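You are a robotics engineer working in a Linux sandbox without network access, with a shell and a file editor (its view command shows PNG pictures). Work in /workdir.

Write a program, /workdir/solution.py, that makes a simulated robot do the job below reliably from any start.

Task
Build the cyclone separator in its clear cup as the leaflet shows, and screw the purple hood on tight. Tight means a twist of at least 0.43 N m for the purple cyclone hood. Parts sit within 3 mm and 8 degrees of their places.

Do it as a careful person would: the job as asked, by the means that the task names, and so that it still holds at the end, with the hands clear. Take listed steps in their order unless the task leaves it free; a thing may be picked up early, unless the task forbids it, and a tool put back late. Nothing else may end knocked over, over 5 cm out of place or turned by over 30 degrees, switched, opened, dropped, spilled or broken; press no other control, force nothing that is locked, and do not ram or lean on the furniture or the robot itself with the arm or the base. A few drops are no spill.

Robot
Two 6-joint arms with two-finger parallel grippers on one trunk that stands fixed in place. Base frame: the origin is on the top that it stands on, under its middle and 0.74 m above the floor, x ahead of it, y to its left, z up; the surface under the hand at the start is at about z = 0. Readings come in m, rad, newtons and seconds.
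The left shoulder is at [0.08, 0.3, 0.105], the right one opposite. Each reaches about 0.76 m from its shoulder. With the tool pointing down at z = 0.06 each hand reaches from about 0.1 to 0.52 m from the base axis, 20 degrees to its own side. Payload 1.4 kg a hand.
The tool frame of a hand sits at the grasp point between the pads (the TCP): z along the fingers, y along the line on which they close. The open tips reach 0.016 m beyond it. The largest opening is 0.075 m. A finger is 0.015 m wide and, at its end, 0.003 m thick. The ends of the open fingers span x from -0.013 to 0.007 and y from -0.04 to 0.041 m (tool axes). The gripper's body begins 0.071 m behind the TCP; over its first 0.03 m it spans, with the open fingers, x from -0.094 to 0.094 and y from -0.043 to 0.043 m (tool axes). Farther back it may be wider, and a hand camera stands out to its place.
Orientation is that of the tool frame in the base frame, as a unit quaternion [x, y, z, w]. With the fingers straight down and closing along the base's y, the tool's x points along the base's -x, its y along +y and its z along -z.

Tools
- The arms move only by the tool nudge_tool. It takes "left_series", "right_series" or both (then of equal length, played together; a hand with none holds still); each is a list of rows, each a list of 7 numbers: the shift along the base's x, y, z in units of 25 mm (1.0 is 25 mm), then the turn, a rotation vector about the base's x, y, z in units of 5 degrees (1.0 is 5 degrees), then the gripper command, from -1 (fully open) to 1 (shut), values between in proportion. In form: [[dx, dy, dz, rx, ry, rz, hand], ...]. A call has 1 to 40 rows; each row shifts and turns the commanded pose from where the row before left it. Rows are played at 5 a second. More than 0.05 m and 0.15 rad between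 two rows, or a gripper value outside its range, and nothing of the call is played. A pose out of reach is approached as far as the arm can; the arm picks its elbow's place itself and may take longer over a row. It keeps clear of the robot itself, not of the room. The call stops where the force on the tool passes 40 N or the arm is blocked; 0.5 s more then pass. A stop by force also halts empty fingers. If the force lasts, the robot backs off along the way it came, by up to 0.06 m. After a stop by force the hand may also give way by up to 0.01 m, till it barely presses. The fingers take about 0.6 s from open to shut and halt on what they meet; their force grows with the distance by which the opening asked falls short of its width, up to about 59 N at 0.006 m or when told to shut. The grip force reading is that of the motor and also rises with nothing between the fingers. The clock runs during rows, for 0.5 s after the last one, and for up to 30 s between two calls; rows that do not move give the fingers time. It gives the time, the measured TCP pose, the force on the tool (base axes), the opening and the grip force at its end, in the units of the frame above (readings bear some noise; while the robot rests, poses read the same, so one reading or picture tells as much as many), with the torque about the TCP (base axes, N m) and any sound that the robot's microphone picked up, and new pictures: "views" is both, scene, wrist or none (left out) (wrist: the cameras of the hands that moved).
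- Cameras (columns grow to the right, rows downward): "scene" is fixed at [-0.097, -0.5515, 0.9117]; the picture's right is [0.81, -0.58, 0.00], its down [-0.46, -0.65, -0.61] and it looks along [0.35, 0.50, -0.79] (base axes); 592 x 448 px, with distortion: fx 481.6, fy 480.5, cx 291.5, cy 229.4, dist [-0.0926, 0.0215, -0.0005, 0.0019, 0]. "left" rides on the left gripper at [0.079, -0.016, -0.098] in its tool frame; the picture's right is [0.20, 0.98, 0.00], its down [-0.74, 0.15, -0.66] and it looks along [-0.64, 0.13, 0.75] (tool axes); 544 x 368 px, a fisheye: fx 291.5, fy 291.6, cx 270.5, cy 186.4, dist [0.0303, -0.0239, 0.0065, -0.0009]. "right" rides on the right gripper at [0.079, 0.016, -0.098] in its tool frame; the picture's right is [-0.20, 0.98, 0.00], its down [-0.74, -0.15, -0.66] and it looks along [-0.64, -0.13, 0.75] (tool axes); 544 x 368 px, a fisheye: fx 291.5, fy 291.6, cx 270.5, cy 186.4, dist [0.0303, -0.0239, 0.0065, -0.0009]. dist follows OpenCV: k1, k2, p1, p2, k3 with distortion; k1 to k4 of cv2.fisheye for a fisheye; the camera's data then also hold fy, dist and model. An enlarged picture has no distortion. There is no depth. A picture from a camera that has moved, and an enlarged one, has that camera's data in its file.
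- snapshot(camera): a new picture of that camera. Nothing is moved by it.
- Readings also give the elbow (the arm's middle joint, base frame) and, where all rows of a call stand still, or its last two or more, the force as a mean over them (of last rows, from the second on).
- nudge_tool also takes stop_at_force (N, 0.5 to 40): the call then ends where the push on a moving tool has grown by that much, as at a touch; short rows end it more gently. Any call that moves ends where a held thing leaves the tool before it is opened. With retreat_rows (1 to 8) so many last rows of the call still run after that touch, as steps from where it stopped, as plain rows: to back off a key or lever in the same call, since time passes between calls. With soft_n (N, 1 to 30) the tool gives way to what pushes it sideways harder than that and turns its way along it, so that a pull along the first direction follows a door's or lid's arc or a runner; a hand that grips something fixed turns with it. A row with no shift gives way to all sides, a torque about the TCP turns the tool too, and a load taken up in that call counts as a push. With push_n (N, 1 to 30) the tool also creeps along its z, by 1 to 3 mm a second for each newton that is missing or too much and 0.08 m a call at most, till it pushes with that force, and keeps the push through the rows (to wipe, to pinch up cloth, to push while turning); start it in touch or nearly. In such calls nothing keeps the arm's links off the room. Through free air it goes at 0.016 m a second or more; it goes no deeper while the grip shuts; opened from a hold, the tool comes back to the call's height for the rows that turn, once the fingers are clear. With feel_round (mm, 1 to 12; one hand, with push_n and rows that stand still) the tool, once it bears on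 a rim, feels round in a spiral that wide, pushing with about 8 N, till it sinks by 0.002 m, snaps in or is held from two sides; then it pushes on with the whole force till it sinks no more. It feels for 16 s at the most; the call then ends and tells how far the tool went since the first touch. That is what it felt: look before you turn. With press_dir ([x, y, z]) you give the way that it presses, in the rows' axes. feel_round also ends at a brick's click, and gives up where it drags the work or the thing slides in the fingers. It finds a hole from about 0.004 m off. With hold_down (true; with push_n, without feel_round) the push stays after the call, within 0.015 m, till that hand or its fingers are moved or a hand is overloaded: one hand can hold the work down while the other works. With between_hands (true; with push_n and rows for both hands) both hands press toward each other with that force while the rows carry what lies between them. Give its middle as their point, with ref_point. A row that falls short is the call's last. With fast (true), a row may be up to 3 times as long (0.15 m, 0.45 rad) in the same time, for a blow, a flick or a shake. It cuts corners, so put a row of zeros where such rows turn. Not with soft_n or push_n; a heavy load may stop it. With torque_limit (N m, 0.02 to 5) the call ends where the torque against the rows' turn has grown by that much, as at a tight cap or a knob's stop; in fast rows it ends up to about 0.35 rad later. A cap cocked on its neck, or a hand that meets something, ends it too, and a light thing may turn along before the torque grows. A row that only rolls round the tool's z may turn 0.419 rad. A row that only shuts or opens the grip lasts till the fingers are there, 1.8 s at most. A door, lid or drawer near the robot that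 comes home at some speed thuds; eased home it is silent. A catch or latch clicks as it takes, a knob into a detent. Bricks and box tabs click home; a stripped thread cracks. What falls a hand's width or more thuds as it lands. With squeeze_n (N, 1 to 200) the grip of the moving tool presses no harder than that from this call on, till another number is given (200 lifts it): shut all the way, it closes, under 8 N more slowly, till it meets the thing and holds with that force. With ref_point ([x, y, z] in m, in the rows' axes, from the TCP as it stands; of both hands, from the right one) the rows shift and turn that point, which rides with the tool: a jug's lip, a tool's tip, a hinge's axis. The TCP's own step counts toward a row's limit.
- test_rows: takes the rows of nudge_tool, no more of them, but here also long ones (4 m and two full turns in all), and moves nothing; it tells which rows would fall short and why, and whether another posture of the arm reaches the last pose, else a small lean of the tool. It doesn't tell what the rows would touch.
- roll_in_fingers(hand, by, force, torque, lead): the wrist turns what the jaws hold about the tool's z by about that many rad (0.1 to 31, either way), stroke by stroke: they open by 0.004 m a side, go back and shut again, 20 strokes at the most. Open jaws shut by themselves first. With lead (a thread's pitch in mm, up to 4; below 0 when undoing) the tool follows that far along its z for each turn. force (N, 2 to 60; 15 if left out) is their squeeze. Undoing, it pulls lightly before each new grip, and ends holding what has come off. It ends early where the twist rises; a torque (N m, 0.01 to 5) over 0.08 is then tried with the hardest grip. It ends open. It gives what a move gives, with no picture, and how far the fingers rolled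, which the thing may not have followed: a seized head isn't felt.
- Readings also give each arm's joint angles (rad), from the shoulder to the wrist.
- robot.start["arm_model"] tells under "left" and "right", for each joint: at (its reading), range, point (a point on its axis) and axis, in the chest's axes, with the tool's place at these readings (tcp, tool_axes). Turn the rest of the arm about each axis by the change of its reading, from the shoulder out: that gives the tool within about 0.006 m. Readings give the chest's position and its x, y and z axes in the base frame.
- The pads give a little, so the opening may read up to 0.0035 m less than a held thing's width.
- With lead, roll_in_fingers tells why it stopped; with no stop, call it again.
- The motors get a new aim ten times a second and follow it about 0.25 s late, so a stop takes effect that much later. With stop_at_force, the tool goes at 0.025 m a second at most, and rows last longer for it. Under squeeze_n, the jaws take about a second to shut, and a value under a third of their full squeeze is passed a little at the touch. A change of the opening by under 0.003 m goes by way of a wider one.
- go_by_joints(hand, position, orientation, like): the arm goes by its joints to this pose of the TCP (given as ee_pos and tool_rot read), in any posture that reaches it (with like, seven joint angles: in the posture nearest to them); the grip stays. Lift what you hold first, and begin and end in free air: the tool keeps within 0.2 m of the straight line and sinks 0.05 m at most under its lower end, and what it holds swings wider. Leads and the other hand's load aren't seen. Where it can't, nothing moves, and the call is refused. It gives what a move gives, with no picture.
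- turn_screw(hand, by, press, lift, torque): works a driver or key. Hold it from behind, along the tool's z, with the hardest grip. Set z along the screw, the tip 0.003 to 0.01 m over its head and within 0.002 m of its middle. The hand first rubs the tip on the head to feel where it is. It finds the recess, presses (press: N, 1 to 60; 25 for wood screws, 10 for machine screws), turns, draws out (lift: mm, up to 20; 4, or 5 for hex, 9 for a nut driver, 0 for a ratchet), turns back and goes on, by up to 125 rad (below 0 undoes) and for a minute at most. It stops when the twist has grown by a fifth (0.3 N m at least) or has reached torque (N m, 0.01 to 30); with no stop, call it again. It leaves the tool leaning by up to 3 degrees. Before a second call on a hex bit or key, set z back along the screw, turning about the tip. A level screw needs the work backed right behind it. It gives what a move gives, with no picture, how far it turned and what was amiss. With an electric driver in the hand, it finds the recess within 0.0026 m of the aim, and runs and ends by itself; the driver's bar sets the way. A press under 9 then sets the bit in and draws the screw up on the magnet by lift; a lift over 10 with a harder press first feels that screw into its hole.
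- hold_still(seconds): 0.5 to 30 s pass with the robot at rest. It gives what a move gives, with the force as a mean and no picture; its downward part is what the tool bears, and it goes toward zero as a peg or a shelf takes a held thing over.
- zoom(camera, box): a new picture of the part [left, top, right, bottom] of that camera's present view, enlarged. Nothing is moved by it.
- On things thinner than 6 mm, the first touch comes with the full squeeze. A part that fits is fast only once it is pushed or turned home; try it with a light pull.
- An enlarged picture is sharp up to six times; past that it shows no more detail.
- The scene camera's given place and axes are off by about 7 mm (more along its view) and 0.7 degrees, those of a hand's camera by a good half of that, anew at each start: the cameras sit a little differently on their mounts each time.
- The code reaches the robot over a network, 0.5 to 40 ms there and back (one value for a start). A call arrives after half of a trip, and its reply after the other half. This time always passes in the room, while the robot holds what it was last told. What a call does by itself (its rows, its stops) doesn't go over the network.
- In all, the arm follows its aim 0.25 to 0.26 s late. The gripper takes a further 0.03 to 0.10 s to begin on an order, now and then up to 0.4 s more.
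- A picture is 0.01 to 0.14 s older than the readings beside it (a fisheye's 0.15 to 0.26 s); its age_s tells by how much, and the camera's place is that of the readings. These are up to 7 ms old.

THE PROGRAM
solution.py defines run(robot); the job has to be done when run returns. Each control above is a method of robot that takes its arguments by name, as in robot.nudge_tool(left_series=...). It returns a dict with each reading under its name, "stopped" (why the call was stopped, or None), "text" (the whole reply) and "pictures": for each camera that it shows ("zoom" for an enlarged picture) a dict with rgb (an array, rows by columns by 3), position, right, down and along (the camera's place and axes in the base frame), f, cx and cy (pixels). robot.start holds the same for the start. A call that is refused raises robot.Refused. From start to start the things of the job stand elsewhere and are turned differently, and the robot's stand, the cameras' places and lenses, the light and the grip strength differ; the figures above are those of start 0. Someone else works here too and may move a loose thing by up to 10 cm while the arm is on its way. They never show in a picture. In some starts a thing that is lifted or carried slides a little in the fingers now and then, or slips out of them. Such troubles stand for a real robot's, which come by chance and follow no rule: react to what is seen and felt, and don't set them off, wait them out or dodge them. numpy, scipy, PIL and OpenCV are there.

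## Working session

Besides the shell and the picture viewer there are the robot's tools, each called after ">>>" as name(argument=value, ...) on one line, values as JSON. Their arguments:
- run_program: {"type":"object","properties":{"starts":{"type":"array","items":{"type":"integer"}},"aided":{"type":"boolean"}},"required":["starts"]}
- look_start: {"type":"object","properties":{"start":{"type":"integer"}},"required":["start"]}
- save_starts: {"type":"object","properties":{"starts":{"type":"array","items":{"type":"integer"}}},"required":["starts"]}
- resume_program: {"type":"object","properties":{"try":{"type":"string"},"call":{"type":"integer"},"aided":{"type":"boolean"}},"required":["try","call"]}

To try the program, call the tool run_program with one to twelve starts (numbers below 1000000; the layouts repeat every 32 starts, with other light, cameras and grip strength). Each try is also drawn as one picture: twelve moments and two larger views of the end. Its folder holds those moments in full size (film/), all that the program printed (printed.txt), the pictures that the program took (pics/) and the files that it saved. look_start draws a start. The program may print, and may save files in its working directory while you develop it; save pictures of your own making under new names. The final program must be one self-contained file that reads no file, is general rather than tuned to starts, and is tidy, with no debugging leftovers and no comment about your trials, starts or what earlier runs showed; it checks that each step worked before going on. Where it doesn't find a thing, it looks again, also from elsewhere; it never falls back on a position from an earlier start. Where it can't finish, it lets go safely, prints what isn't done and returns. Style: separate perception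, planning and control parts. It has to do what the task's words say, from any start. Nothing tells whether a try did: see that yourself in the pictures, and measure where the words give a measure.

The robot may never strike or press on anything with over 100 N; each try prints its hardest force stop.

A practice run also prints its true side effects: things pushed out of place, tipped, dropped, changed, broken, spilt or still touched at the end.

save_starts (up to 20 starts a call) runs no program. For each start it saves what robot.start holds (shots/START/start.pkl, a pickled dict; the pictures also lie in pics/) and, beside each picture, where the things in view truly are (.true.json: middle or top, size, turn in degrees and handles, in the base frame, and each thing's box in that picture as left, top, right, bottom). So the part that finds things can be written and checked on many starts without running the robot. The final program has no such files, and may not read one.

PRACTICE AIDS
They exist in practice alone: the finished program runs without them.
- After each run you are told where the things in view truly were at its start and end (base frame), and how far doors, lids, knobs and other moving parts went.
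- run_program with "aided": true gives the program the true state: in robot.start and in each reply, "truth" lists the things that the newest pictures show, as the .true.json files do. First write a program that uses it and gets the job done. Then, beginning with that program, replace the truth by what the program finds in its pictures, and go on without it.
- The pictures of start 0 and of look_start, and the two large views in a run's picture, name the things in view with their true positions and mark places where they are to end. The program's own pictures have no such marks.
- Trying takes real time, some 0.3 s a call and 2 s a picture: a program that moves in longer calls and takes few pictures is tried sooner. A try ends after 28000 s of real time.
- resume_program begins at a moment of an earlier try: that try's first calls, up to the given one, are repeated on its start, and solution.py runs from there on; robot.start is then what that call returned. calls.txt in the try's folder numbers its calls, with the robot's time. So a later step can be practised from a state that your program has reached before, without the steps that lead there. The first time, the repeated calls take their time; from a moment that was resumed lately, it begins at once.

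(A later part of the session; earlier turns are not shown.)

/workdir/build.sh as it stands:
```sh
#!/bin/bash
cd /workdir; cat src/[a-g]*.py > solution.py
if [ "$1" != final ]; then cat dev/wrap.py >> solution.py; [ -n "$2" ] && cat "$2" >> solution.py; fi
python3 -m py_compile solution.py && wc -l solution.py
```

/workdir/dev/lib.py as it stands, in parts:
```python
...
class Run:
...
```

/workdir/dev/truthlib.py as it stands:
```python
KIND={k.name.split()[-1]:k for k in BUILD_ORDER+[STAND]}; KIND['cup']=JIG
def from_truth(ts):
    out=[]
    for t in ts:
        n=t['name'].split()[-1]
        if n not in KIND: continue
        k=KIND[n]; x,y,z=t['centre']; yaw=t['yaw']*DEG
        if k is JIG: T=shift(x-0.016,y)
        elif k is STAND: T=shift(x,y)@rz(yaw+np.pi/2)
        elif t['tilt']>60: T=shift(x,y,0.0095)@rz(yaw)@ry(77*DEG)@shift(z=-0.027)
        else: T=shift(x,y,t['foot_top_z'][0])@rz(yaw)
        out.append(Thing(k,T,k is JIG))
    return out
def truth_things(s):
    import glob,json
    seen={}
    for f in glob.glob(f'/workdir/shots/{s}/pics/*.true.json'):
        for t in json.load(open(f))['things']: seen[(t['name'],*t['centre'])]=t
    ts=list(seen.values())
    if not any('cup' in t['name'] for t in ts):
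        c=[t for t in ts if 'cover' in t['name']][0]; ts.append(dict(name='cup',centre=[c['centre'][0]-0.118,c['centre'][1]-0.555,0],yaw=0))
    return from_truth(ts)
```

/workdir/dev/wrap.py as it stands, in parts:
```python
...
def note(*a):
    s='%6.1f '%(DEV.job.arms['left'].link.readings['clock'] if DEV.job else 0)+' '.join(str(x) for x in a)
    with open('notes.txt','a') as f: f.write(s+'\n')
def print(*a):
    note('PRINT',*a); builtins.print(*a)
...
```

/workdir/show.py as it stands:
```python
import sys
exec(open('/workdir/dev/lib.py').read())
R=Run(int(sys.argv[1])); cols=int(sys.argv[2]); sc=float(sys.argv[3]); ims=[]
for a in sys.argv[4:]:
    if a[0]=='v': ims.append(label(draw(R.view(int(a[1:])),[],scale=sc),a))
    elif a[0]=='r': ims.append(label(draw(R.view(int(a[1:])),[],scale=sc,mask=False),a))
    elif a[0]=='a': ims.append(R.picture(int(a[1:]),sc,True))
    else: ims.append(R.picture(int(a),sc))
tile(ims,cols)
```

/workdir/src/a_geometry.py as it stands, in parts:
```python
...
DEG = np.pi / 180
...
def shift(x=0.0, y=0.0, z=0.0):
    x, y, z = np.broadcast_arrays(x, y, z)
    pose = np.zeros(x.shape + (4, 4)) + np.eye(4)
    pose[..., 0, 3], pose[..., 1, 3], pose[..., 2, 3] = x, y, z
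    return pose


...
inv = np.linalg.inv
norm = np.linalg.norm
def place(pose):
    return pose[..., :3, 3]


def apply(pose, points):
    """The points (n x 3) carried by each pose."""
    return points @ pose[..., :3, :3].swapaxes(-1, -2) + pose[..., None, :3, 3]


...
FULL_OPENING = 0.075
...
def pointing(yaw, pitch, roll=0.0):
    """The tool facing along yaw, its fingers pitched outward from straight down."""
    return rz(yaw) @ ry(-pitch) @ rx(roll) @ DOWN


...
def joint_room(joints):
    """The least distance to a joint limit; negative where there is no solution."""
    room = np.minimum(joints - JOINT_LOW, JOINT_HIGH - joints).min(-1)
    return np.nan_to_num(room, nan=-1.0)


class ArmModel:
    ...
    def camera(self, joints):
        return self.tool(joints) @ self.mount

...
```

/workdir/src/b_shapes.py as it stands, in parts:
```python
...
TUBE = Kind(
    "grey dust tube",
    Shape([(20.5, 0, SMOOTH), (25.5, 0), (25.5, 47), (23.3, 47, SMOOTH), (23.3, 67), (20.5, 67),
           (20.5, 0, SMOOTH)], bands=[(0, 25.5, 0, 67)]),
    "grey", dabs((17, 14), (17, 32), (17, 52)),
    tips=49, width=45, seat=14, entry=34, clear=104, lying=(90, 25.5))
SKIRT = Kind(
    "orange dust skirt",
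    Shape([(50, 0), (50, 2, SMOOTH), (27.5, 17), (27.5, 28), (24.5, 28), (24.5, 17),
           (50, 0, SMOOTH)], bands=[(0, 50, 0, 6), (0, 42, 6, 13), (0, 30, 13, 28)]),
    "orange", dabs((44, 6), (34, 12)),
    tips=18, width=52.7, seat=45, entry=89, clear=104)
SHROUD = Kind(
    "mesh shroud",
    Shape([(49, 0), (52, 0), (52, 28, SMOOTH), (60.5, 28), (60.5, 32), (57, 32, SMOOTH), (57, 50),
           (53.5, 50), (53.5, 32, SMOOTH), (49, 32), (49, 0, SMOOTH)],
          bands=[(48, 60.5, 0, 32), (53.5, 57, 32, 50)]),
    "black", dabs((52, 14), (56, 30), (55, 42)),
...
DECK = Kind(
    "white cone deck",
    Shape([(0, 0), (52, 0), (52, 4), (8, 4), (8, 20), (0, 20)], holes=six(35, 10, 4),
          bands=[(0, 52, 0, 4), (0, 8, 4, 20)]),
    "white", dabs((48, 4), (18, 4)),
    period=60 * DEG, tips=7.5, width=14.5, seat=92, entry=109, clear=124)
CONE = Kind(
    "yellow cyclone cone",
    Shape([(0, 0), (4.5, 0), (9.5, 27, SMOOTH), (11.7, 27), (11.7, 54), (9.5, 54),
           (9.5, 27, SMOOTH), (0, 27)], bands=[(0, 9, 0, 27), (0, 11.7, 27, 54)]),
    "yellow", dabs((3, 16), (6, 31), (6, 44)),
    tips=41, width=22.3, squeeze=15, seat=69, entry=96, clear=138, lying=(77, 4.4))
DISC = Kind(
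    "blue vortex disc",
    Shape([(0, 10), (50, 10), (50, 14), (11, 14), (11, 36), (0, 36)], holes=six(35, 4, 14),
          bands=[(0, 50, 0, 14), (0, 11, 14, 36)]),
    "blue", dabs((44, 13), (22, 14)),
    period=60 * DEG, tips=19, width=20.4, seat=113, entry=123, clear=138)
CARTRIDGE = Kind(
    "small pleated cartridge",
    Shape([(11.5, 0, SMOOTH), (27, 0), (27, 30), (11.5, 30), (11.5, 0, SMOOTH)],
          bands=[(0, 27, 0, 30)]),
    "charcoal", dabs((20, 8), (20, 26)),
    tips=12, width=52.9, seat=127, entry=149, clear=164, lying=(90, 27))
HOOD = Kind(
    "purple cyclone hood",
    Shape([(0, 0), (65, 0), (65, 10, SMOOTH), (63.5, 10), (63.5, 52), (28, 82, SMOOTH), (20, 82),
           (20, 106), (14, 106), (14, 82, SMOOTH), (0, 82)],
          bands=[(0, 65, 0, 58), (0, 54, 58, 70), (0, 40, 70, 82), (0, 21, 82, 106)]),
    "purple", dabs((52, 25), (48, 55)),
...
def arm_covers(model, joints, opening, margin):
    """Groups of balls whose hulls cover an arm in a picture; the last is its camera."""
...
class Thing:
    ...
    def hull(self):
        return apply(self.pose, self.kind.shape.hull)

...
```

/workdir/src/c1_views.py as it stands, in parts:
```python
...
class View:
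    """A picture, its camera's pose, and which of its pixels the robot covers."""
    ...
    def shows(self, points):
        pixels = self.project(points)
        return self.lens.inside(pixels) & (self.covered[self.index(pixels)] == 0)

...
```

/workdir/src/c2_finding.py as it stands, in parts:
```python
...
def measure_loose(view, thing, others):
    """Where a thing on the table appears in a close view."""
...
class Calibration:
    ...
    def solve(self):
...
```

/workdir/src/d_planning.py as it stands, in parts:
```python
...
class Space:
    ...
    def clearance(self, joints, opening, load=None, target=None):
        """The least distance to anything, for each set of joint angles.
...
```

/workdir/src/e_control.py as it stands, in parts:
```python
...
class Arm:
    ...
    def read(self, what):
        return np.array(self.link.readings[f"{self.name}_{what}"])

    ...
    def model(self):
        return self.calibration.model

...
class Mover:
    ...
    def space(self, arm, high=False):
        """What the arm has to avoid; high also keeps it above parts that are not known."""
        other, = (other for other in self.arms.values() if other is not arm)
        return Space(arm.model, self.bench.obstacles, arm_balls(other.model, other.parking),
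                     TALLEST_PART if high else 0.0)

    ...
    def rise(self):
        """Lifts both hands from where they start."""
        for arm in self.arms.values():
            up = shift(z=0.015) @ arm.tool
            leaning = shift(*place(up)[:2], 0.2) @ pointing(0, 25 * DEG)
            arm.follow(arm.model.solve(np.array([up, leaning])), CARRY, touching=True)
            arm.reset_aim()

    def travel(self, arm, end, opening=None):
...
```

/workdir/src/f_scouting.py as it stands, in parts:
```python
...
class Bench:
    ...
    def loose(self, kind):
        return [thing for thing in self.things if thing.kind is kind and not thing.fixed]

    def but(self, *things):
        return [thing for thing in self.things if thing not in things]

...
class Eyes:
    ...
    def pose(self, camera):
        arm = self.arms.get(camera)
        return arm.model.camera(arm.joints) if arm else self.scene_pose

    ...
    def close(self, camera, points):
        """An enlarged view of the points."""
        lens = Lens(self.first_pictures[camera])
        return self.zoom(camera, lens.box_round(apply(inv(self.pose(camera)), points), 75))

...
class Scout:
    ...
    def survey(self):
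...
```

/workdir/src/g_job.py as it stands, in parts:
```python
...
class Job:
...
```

View /tmp/m.png

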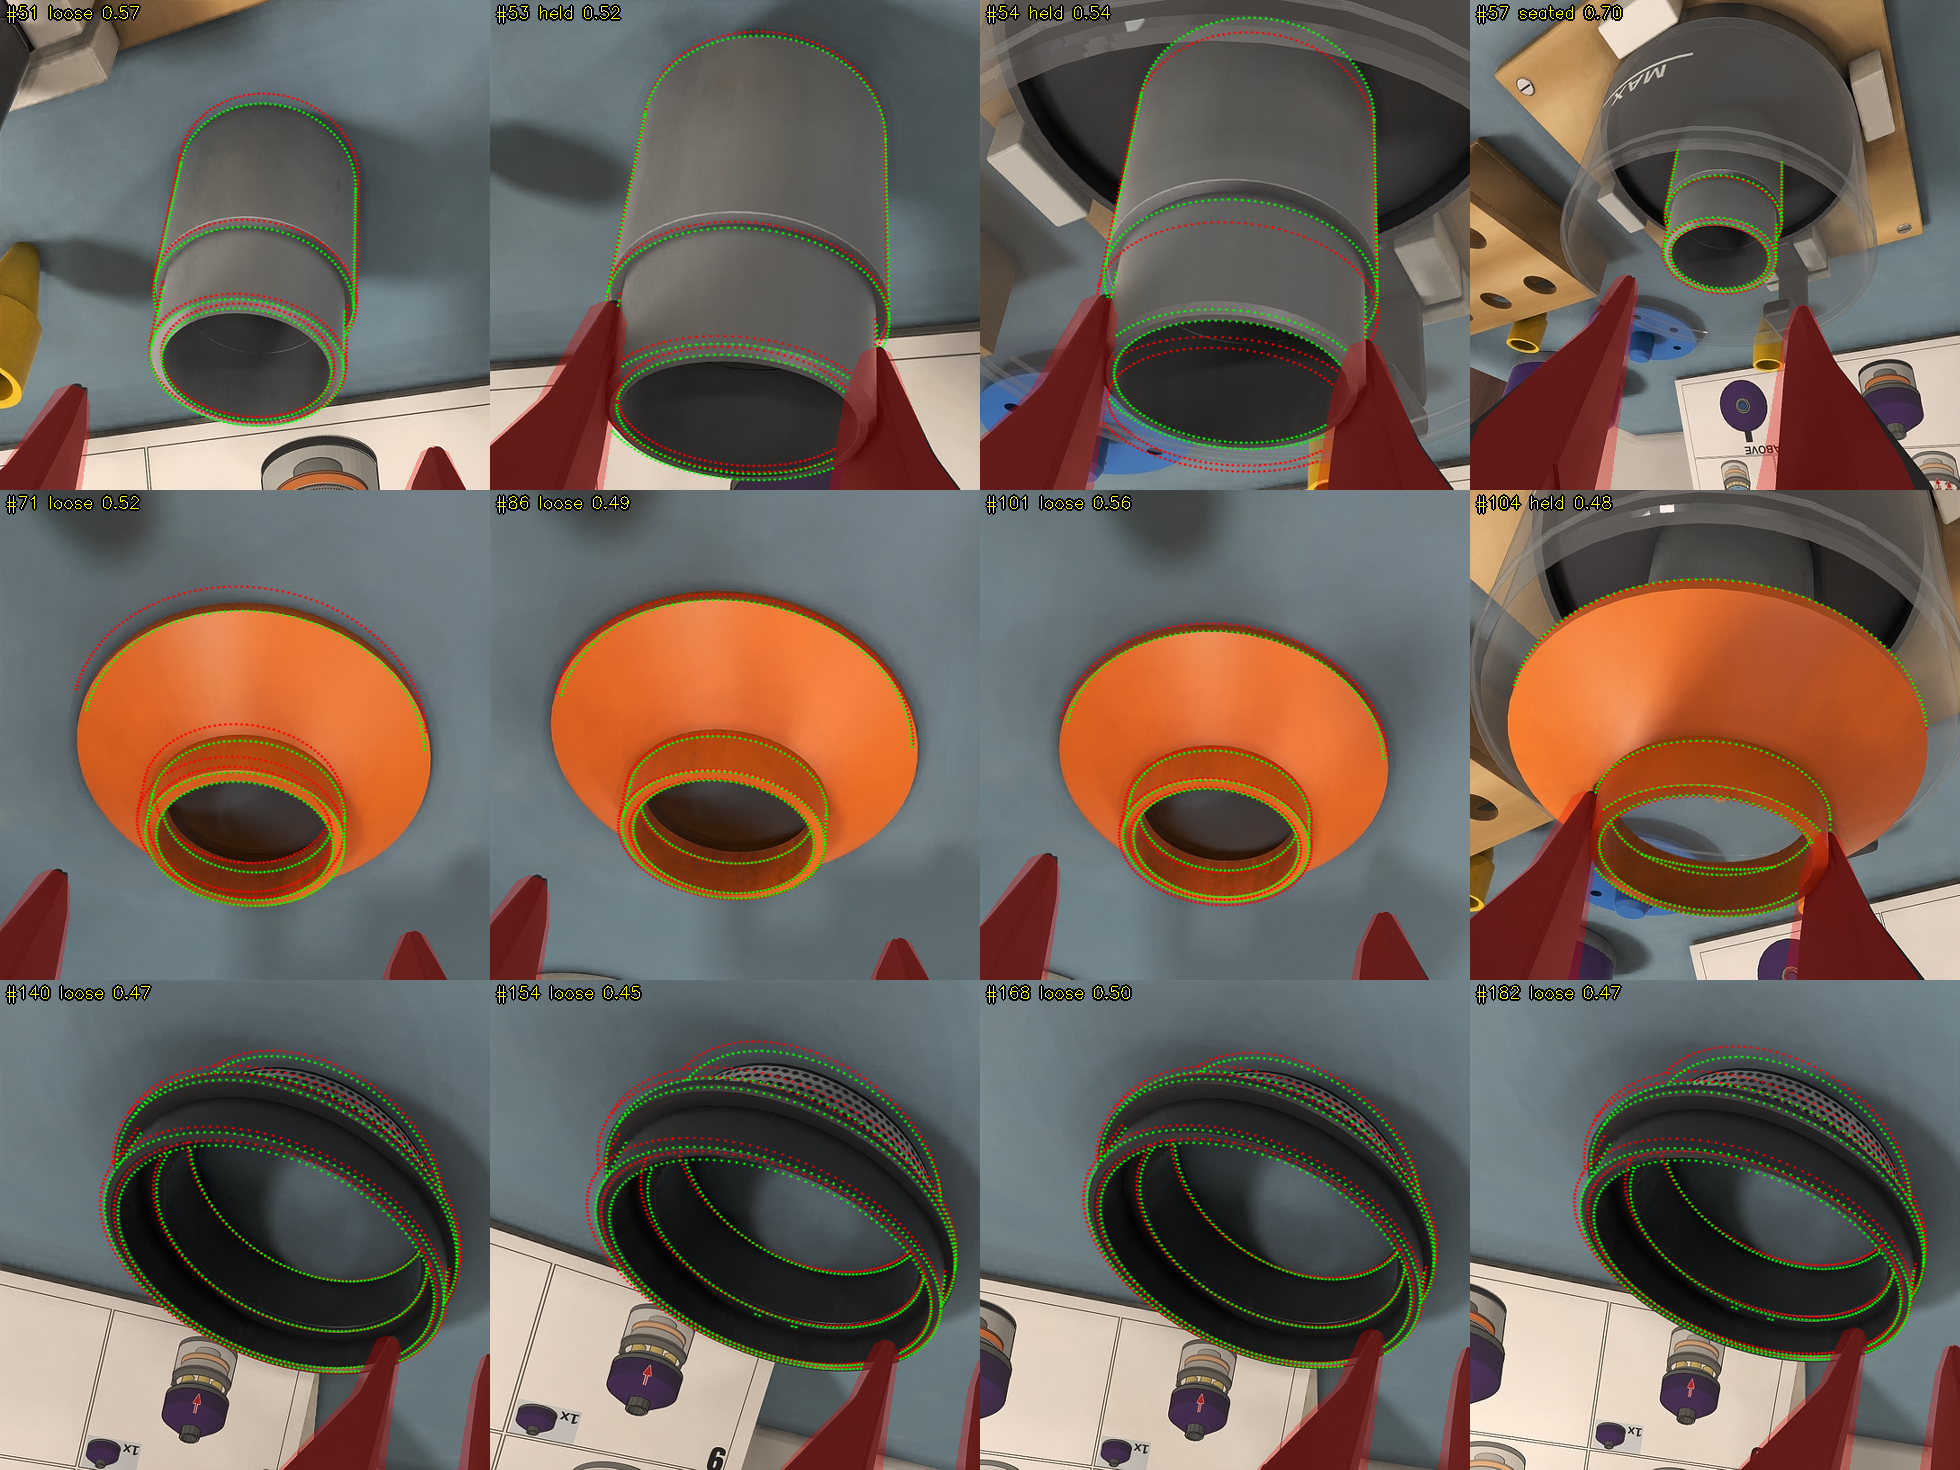

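```bash
cd /workdir; cat > dev/photo.py <<'EOF'

def _photo(self):
    self.mover.rise(); self.scout.survey()
    rng=np.random.default_rng(1)
    for kind in [TUBE,SKIRT,SHROUD,DECK,CONE,CONE,DISC,CARTRIDGE,HOOD]:
        things=self.bench.loose(kind); thing=things[rng.integers(len(things))]
        arm=min(self.arms.values(),key=lambda a:norm(a.model.foot-thing.middle))
        n=6000
        yaw,pitch,roll,back,up,side=rng.uniform((-180,-25,-25,0.0,0.0,-0.04),(180,75,25,0.13,0.08,0.04),(n,6)).T
        tools=shift(*thing.middle)@shift(z=up)@pointing(yaw*DEG,pitch*DEG,roll*DEG)@shift(0*side,side,-back-0.03)
        q=arm.model.solve(tools); q=q[joint_room(q)>0.07]
        q=q[self.mover.space(arm).clearance(q,FULL_OPENING)>0.018]
        cams=arm.model.camera(q); pts=thing.hull[::max(1,len(thing.hull)//40)]
        covers=arm_covers(arm.model,arm.joints,FULL_OPENING,0.002)[4:-1]
        now=View(self.eyes.first_pictures[arm.name],self.eyes.pose(arm.name),covers)
        shown=now.shows(apply(now.pose@inv(cams),pts)).mean(1)
        d=place(cams)-thing.middle; dist=norm(d,axis=1); d/=dist[:,None]
        ok=shown>0.93; note('PHOTO',kind.name,len(q),ok.sum())
        if not ok.any(): continue
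        q,d,dist=q[ok],d[ok],dist[ok]; chosen=[]
        for k in range(5):
            w=-dist*3+([-d[:,2]*3,d[:,2]*3][k] if k<2 else 2*np.min([norm(d-d[c],axis=1) for c in chosen],0))
            i=w.argmax(); chosen.append(i)
            try: self.mover.travel(arm,q[i],FULL_OPENING)
            except Trouble as t: note('skip',t); continue
            view=self.eyes.close(arm.name,np.vstack([thing.hull+0.008,thing.hull-0.008]))
            note('  elev %.0f dist %.0f'%(np.degrees(np.arcsin(d[i,2])),dist[i]*1000))
            measure_loose(view,thing,self.bench.but(thing))
Job.run=_photo
EOF
./build.sh dev dev/photo.py
```

```text
2303 solution.py
```

>>> run_program(starts=[32], aided=true)

```text
start 32: the program ran to its end; ended at 322 s after 213 calls; force stops 0; side effects: none; picture: runs/023_start32/film.png
truly, at the start (base frame, m): grey dust tube middle [0.443, 0.103, 0.034], turned 120.0 degrees; orange dust skirt middle [0.258, 0.349, 0.014], turned 76.0 degrees; mesh shroud middle [0.442, 0.268, 0.025], turned 62.0 degrees; white cone deck middle [0.455, 0.441, 0.01], turned 142.0 degrees; yellow cyclone cone middle [0.076, -0.092, 0.027], turned 170.0 degrees; yellow cyclone cone middle [0.217, 0.243, 0.027], turned 12.0 degrees; yellow cyclone cone middle [0.13, 0.036, 0.027], turned -100.0 degrees; yellow cyclone cone middle [0.346, -0.145, 0.027], turned 173.0 degrees; yellow cyclone cone middle [0.172, -0.335, 0.027], turned -73.0 degrees; yellow cyclone cone middle [0.445, 0.02, 0.027], turned 63.0 degrees; blue vortex disc middle [0.427, -0.1, 0.018], turned -90.0 degrees; small pleated cartridge middle [0.301, -0.335, 0.015], turned 140.0 degrees; purple cyclone hood middle [0.489, -0.269, 0.053], turned -121.0 degrees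; cone stand middle [0.282, -0.13, 0.02], turned -90.0 degrees; clear cyclone cup middle [0.308, 0.065, 0.049], turned -90.0 degrees; cyclone leaflet middle [0.636, 0.065, 0.133], turned -90.0 degrees
truly, at the end (base frame, m): grey dust tube middle [0.443, 0.103, 0.034], turned 120.0 degrees; orange dust skirt middle [0.258, 0.349, 0.014], turned 76.0 degrees; mesh shroud middle [0.442, 0.268, 0.025], turned 62.0 degrees; white cone deck middle [0.455, 0.441, 0.01], turned 142.0 degrees; yellow cyclone cone middle [0.076, -0.092, 0.027], turned 170.0 degrees; yellow cyclone cone middle [0.217, 0.243, 0.027], turned 12.0 degrees; yellow cyclone cone middle [0.13, 0.036, 0.027], turned -100.0 degrees; yellow cyclone cone middle [0.346, -0.145, 0.027], turned 173.0 degrees; yellow cyclone cone middle [0.172, -0.335, 0.027], turned -73.0 degrees; yellow cyclone cone middle [0.445, 0.02, 0.027], turned 63.0 degrees; blue vortex disc middle [0.427, -0.1, 0.018], turned -90.0 degrees; small pleated cartridge middle [0.301, -0.335, 0.015], turned 140.0 degrees; purple cyclone hood middle [0.489, -0.269, 0.053], turned -121.0 degrees; bearing block middle [0.247, 0.588, 0.022], turned -90.0 degrees; red comb middle [0.302, 0.62, 0.024], turned -90.0 degrees; comb board middle [0.272, 0.62, 0.011], turned -90.0 degrees
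end; to do: 14 real 387
```

```bash
cd /workdir; grep -E 'PHOTO|elev|measure_loose|skip' runs/023_start32/notes.txt | cut -c8-150 | sed 's/measure_loose//; s/moved.*err/err/; s/tilt.*//' | paste -sd' ' | sed 's/PHOTO/\n/g' | tr -s ' '
```

```text
 grey dust tube 1155 671 elev 6 dist 226 #37 v36 0.1s tube sup 0.54 n 321 err[1.8 1.4 -0.4] elev 82 dist 200 #38 v37 0.1s tube sup 0.75 n 482 err[0.0 1.1 -2.2] elev 18 dist 242 #39 v38 0.1s tube sup 0.40 n 452 err[2.3 3.3 1.1] elev 34 dist 211 #40 v39 0.1s tube sup 0.53 n 505 err[-0.4 -1.0 -0.4] elev 48 dist 212 #41 v40 0.1s tube sup 0.57 n 481 err[3.3 0.3 -1.2] 
 orange dust skirt 1202 1070 elev 11 dist 174 #42 v41 0.1s skirt sup 0.55 n 101 err[0.3 -0.6 2.4] elev 85 dist 171 #43 v42 0.1s skirt sup 0.59 n 369 err[-1.5 1.0 1.7] elev 15 dist 199 #44 v43 0.1s skirt sup 0.61 n 459 err[-3.9 2.6 2.5] elev 37 dist 186 #45 v44 0.1s skirt sup 0.47 n 504 err[1.5 -2.3 6.1] elev 49 dist 174 #46 v45 0.1s skirt sup 0.54 n 469 err[-3.8 0.7 -0.6] 
 mesh shroud 1515 832 elev 6 dist 235 #47 v46 0.2s shroud sup 0.61 n 402 err[5.4 -7.8 1.0] elev 82 dist 176 #48 v47 0.1s shroud sup 0.41 n 648 err[-2.1 1.3 0.8] elev 11 dist 244 #49 v48 0.2s shroud sup 0.47 n 782 err[-0.2 1.4 0.2] elev 25 dist 176 #50 v49 0.1s shroud sup 0.47 n 732 err[7.4 -1.9 -0.1] elev 45 dist 183 #51 v50 0.2s shroud sup 0.51 n 791 err[-1.1 4.4 -2.0] 
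 white cone deck 1424 871 elev 14 dist 168 #52 v51 0.2s deck sup 0.71 n 718 err[1.3 1.8 3.7] elev 83 dist 202 #53 v52 0.2s deck sup 0.84 n 597 err[-0.6 1.6 4.3] elev 29 dist 172 #54 v53 0.2s deck sup 0.75 n 630 err[-0.2 2.0 3.5] elev 31 dist 169 #55 v54 0.2s deck sup 0.74 n 650 err[1.9 2.8 4.6] elev 52 dist 171 #56 v55 0.2s deck sup 0.80 n 672 err[0.8 2.7 4.1] 
 yellow cyclone cone 1013 718 elev 9 dist 189 #57 v56 0.1s cone sup 0.54 n 196 err[-2.9 -5.5 3.3] elev 82 dist 166 #58 v57 0.1s cone sup 0.35 n 288 err[1.3 -0.1 -2.2] elev 21 dist 160 #59 v58 0.1s cone sup 0.55 n 387 err[-3.0 0.3 2.9] elev 44 dist 181 #60 v59 0.1s cone sup 0.39 n 310 err[0.1 7.4 3.3] elev 34 dist 164 #61 v60 0.1s cone sup 0.62 n 325 err[-3.1 -1.6 3.0] 
 yellow cyclone cone 619 613 elev 8 dist 187 #62 v61 0.1s cone sup 0.47 n 222 err[4.3 5.1 1.9] elev 84 dist 183 #63 v62 0.1s cone sup 0.60 n 282 err[-1.8 1.2 5.0] elev 18 dist 174 #64 v63 0.1s cone sup 0.62 n 369 err[-2.0 3.4 2.3] elev 40 dist 181 #65 v64 0.1s cone sup 0.42 n 315 err[-1.9 5.5 -1.0] elev 43 dist 178 #66 v65 0.1s cone sup 0.56 n 372 err[-1.5 1.4 2.7] 
 blue vortex disc 1490 706 elev 10 dist 227 #67 v66 0.2s disc sup 0.82 n 50 err[-11.0 12.6 -1.2] elev 82 dist 174 #68 v67 0.2s disc sup 0.77 n 447 err[-0.1 -0.6 0.1] elev 21 dist 227 #69 v68 0.2s disc sup 0.52 n 526 err[-1.5 2.0 3.2] elev 23 dist 200 #70 v69 0.2s disc sup 0.57 n 455 err[-0.1 -1.6 0.5] elev 46 dist 190 #71 v70 0.2s disc sup 0.63 n 538 err[0.3 0.4 1.5] 
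 small pleated cartridge 1555 1383 elev 11 dist 177 #72 v71 0.1s cartridge sup 0.62 n 412 err[0.3 -1.3 -0.8] elev 86 dist 184 #73 v72 0.1s cartridge sup 0.81 n 279 err[-2.4 -1.8 1.3] elev 34 dist 164 #74 v73 0.1s cartridge sup 0.61 n 488 err[-1.0 -2.3 3.6] elev 24 dist 239 #75 v74 0.1s cartridge sup 0.64 n 361 err[4.3 -0.7 4.1] elev 38 dist 158 #76 v75 0.1s cartridge sup 0.60 n 410 err[0.4 -2.5 2.2] 
 purple cyclone hood 1203 217 elev 7 dist 226 #77 v76 0.2s hood sup 0.34 n 358 err[3.3 0.6 5.0] elev 78 dist 194 #78 v77 0.2s hood sup 0.19 n 331 err[-0.6 -0.9 1.9] elev 15 dist 234 #79 v78 0.1s hood sup 0.35 n 407 err[-0.7 -5.2 3.8] elev 18 dist 221 #80 v79 0.2s hood sup 0.36 n 497 err[2.3 2.4 4.7] elev 57 dist 202 #81 v80 0.1s hood sup 0.27 n 395 err[0.9 0.8 6.2] 
```

```bash
cd /workdir; python3 show.py 23 3 1.2 r36 r38 r39 r41 r43 r42 r46 r48 r47
```

```text
(no output)
```

View /tmp/m.png

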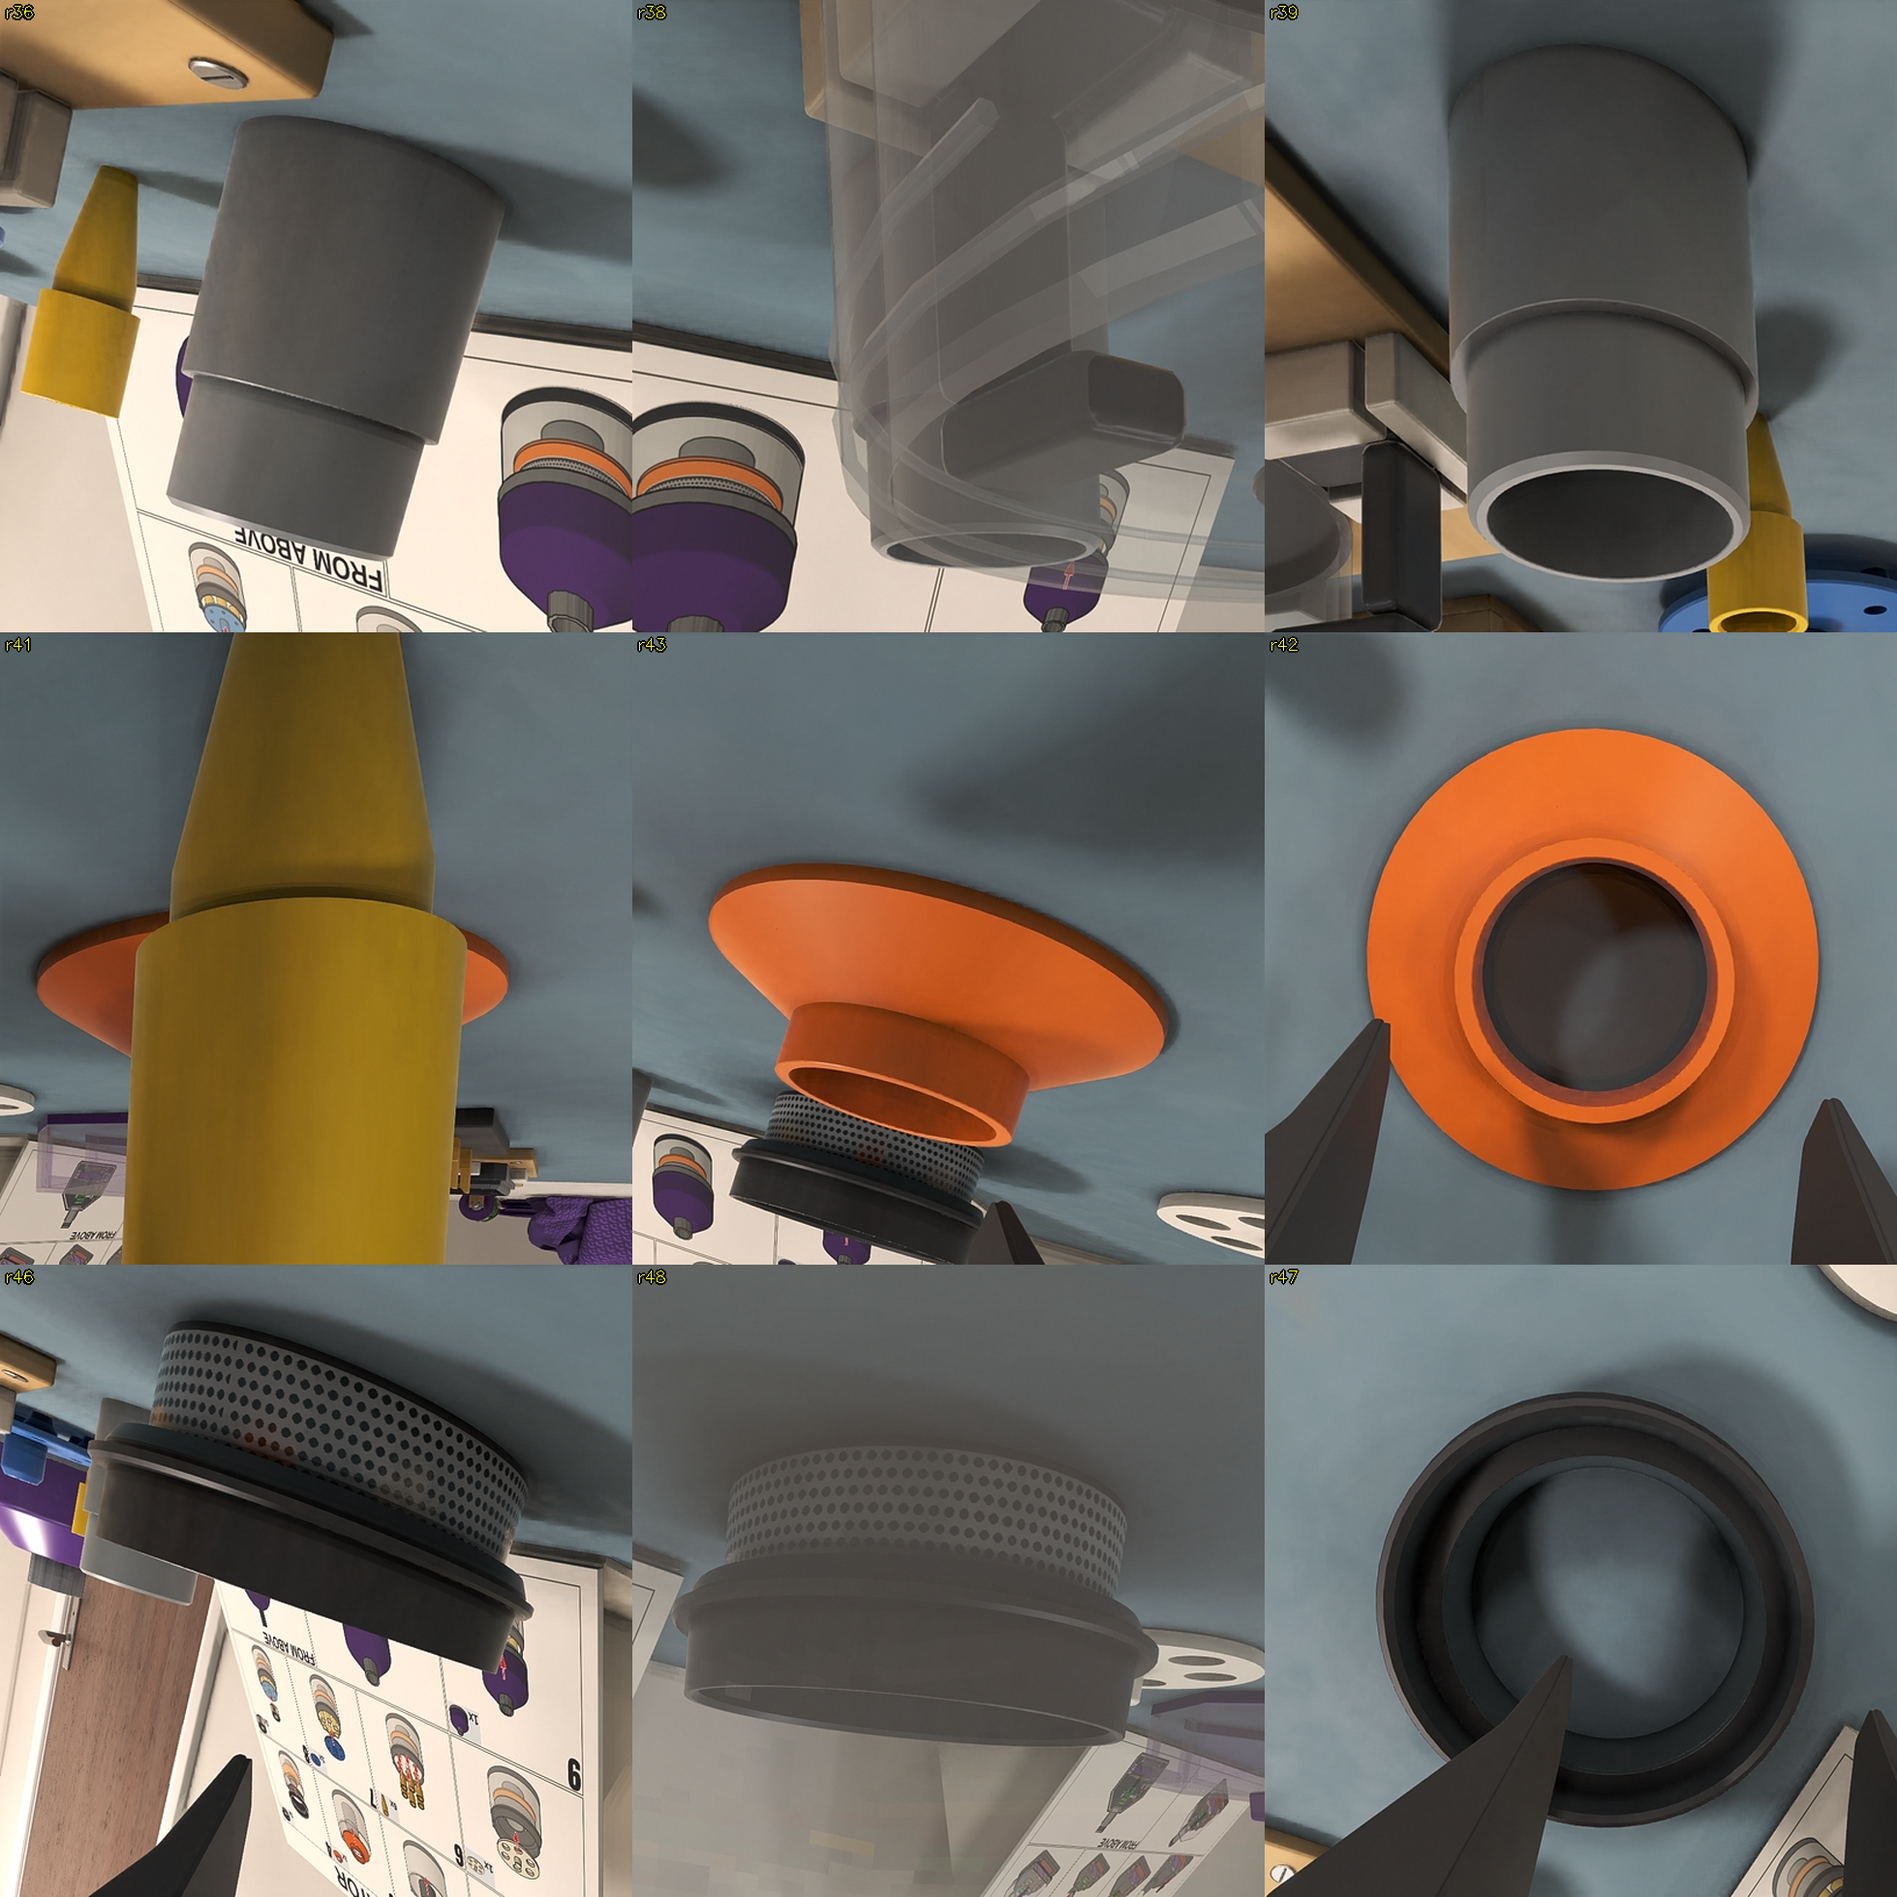

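```bash
cd /workdir; python3 show.py 23 4 0.85 r51 r53 r56 r58 r66 r68 r70 r57 r71 r73 r76 r78 r80 r77 r72 r64; python3 - <<'EOF'
exec(open('/workdir/dev/lib.py').read())
R=Run(23); seen={}
for v in R.views:
    for t in v['truth']: seen[t['name']]=t.get('size')
print(seen)
EOF
```

```text
{'grey dust tube': [0.051, 0.051, 0.067], 'orange dust skirt': [0.1, 0.1, 0.028], 'mesh shroud': [0.121, 0.121, 0.05], 'white cone deck': [0.104, 0.102, 0.02], 'yellow cyclone cone': [0.024, 0.023, 0.054], 'blue vortex disc': [0.1, 0.1, 0.036], 'small pleated cartridge': [0.054, 0.054, 0.03], 'purple cyclone hood': [0.13, 0.13, 0.106], 'bearing block': [0.008, 0.016, 0.025], 'red comb': [0.1, 0.007, 0.03], 'comb board': [0.15, 0.1, 0.022], 'cone stand': [0.15, 0.1, 0.04], 'clear cyclone cup': [0.122, 0.153, 0.08], 'cyclone leaflet': [0.42, 0.193, 0.265], 'clear turbo brush cover': [0.172, 0.136, 0.058]}
```

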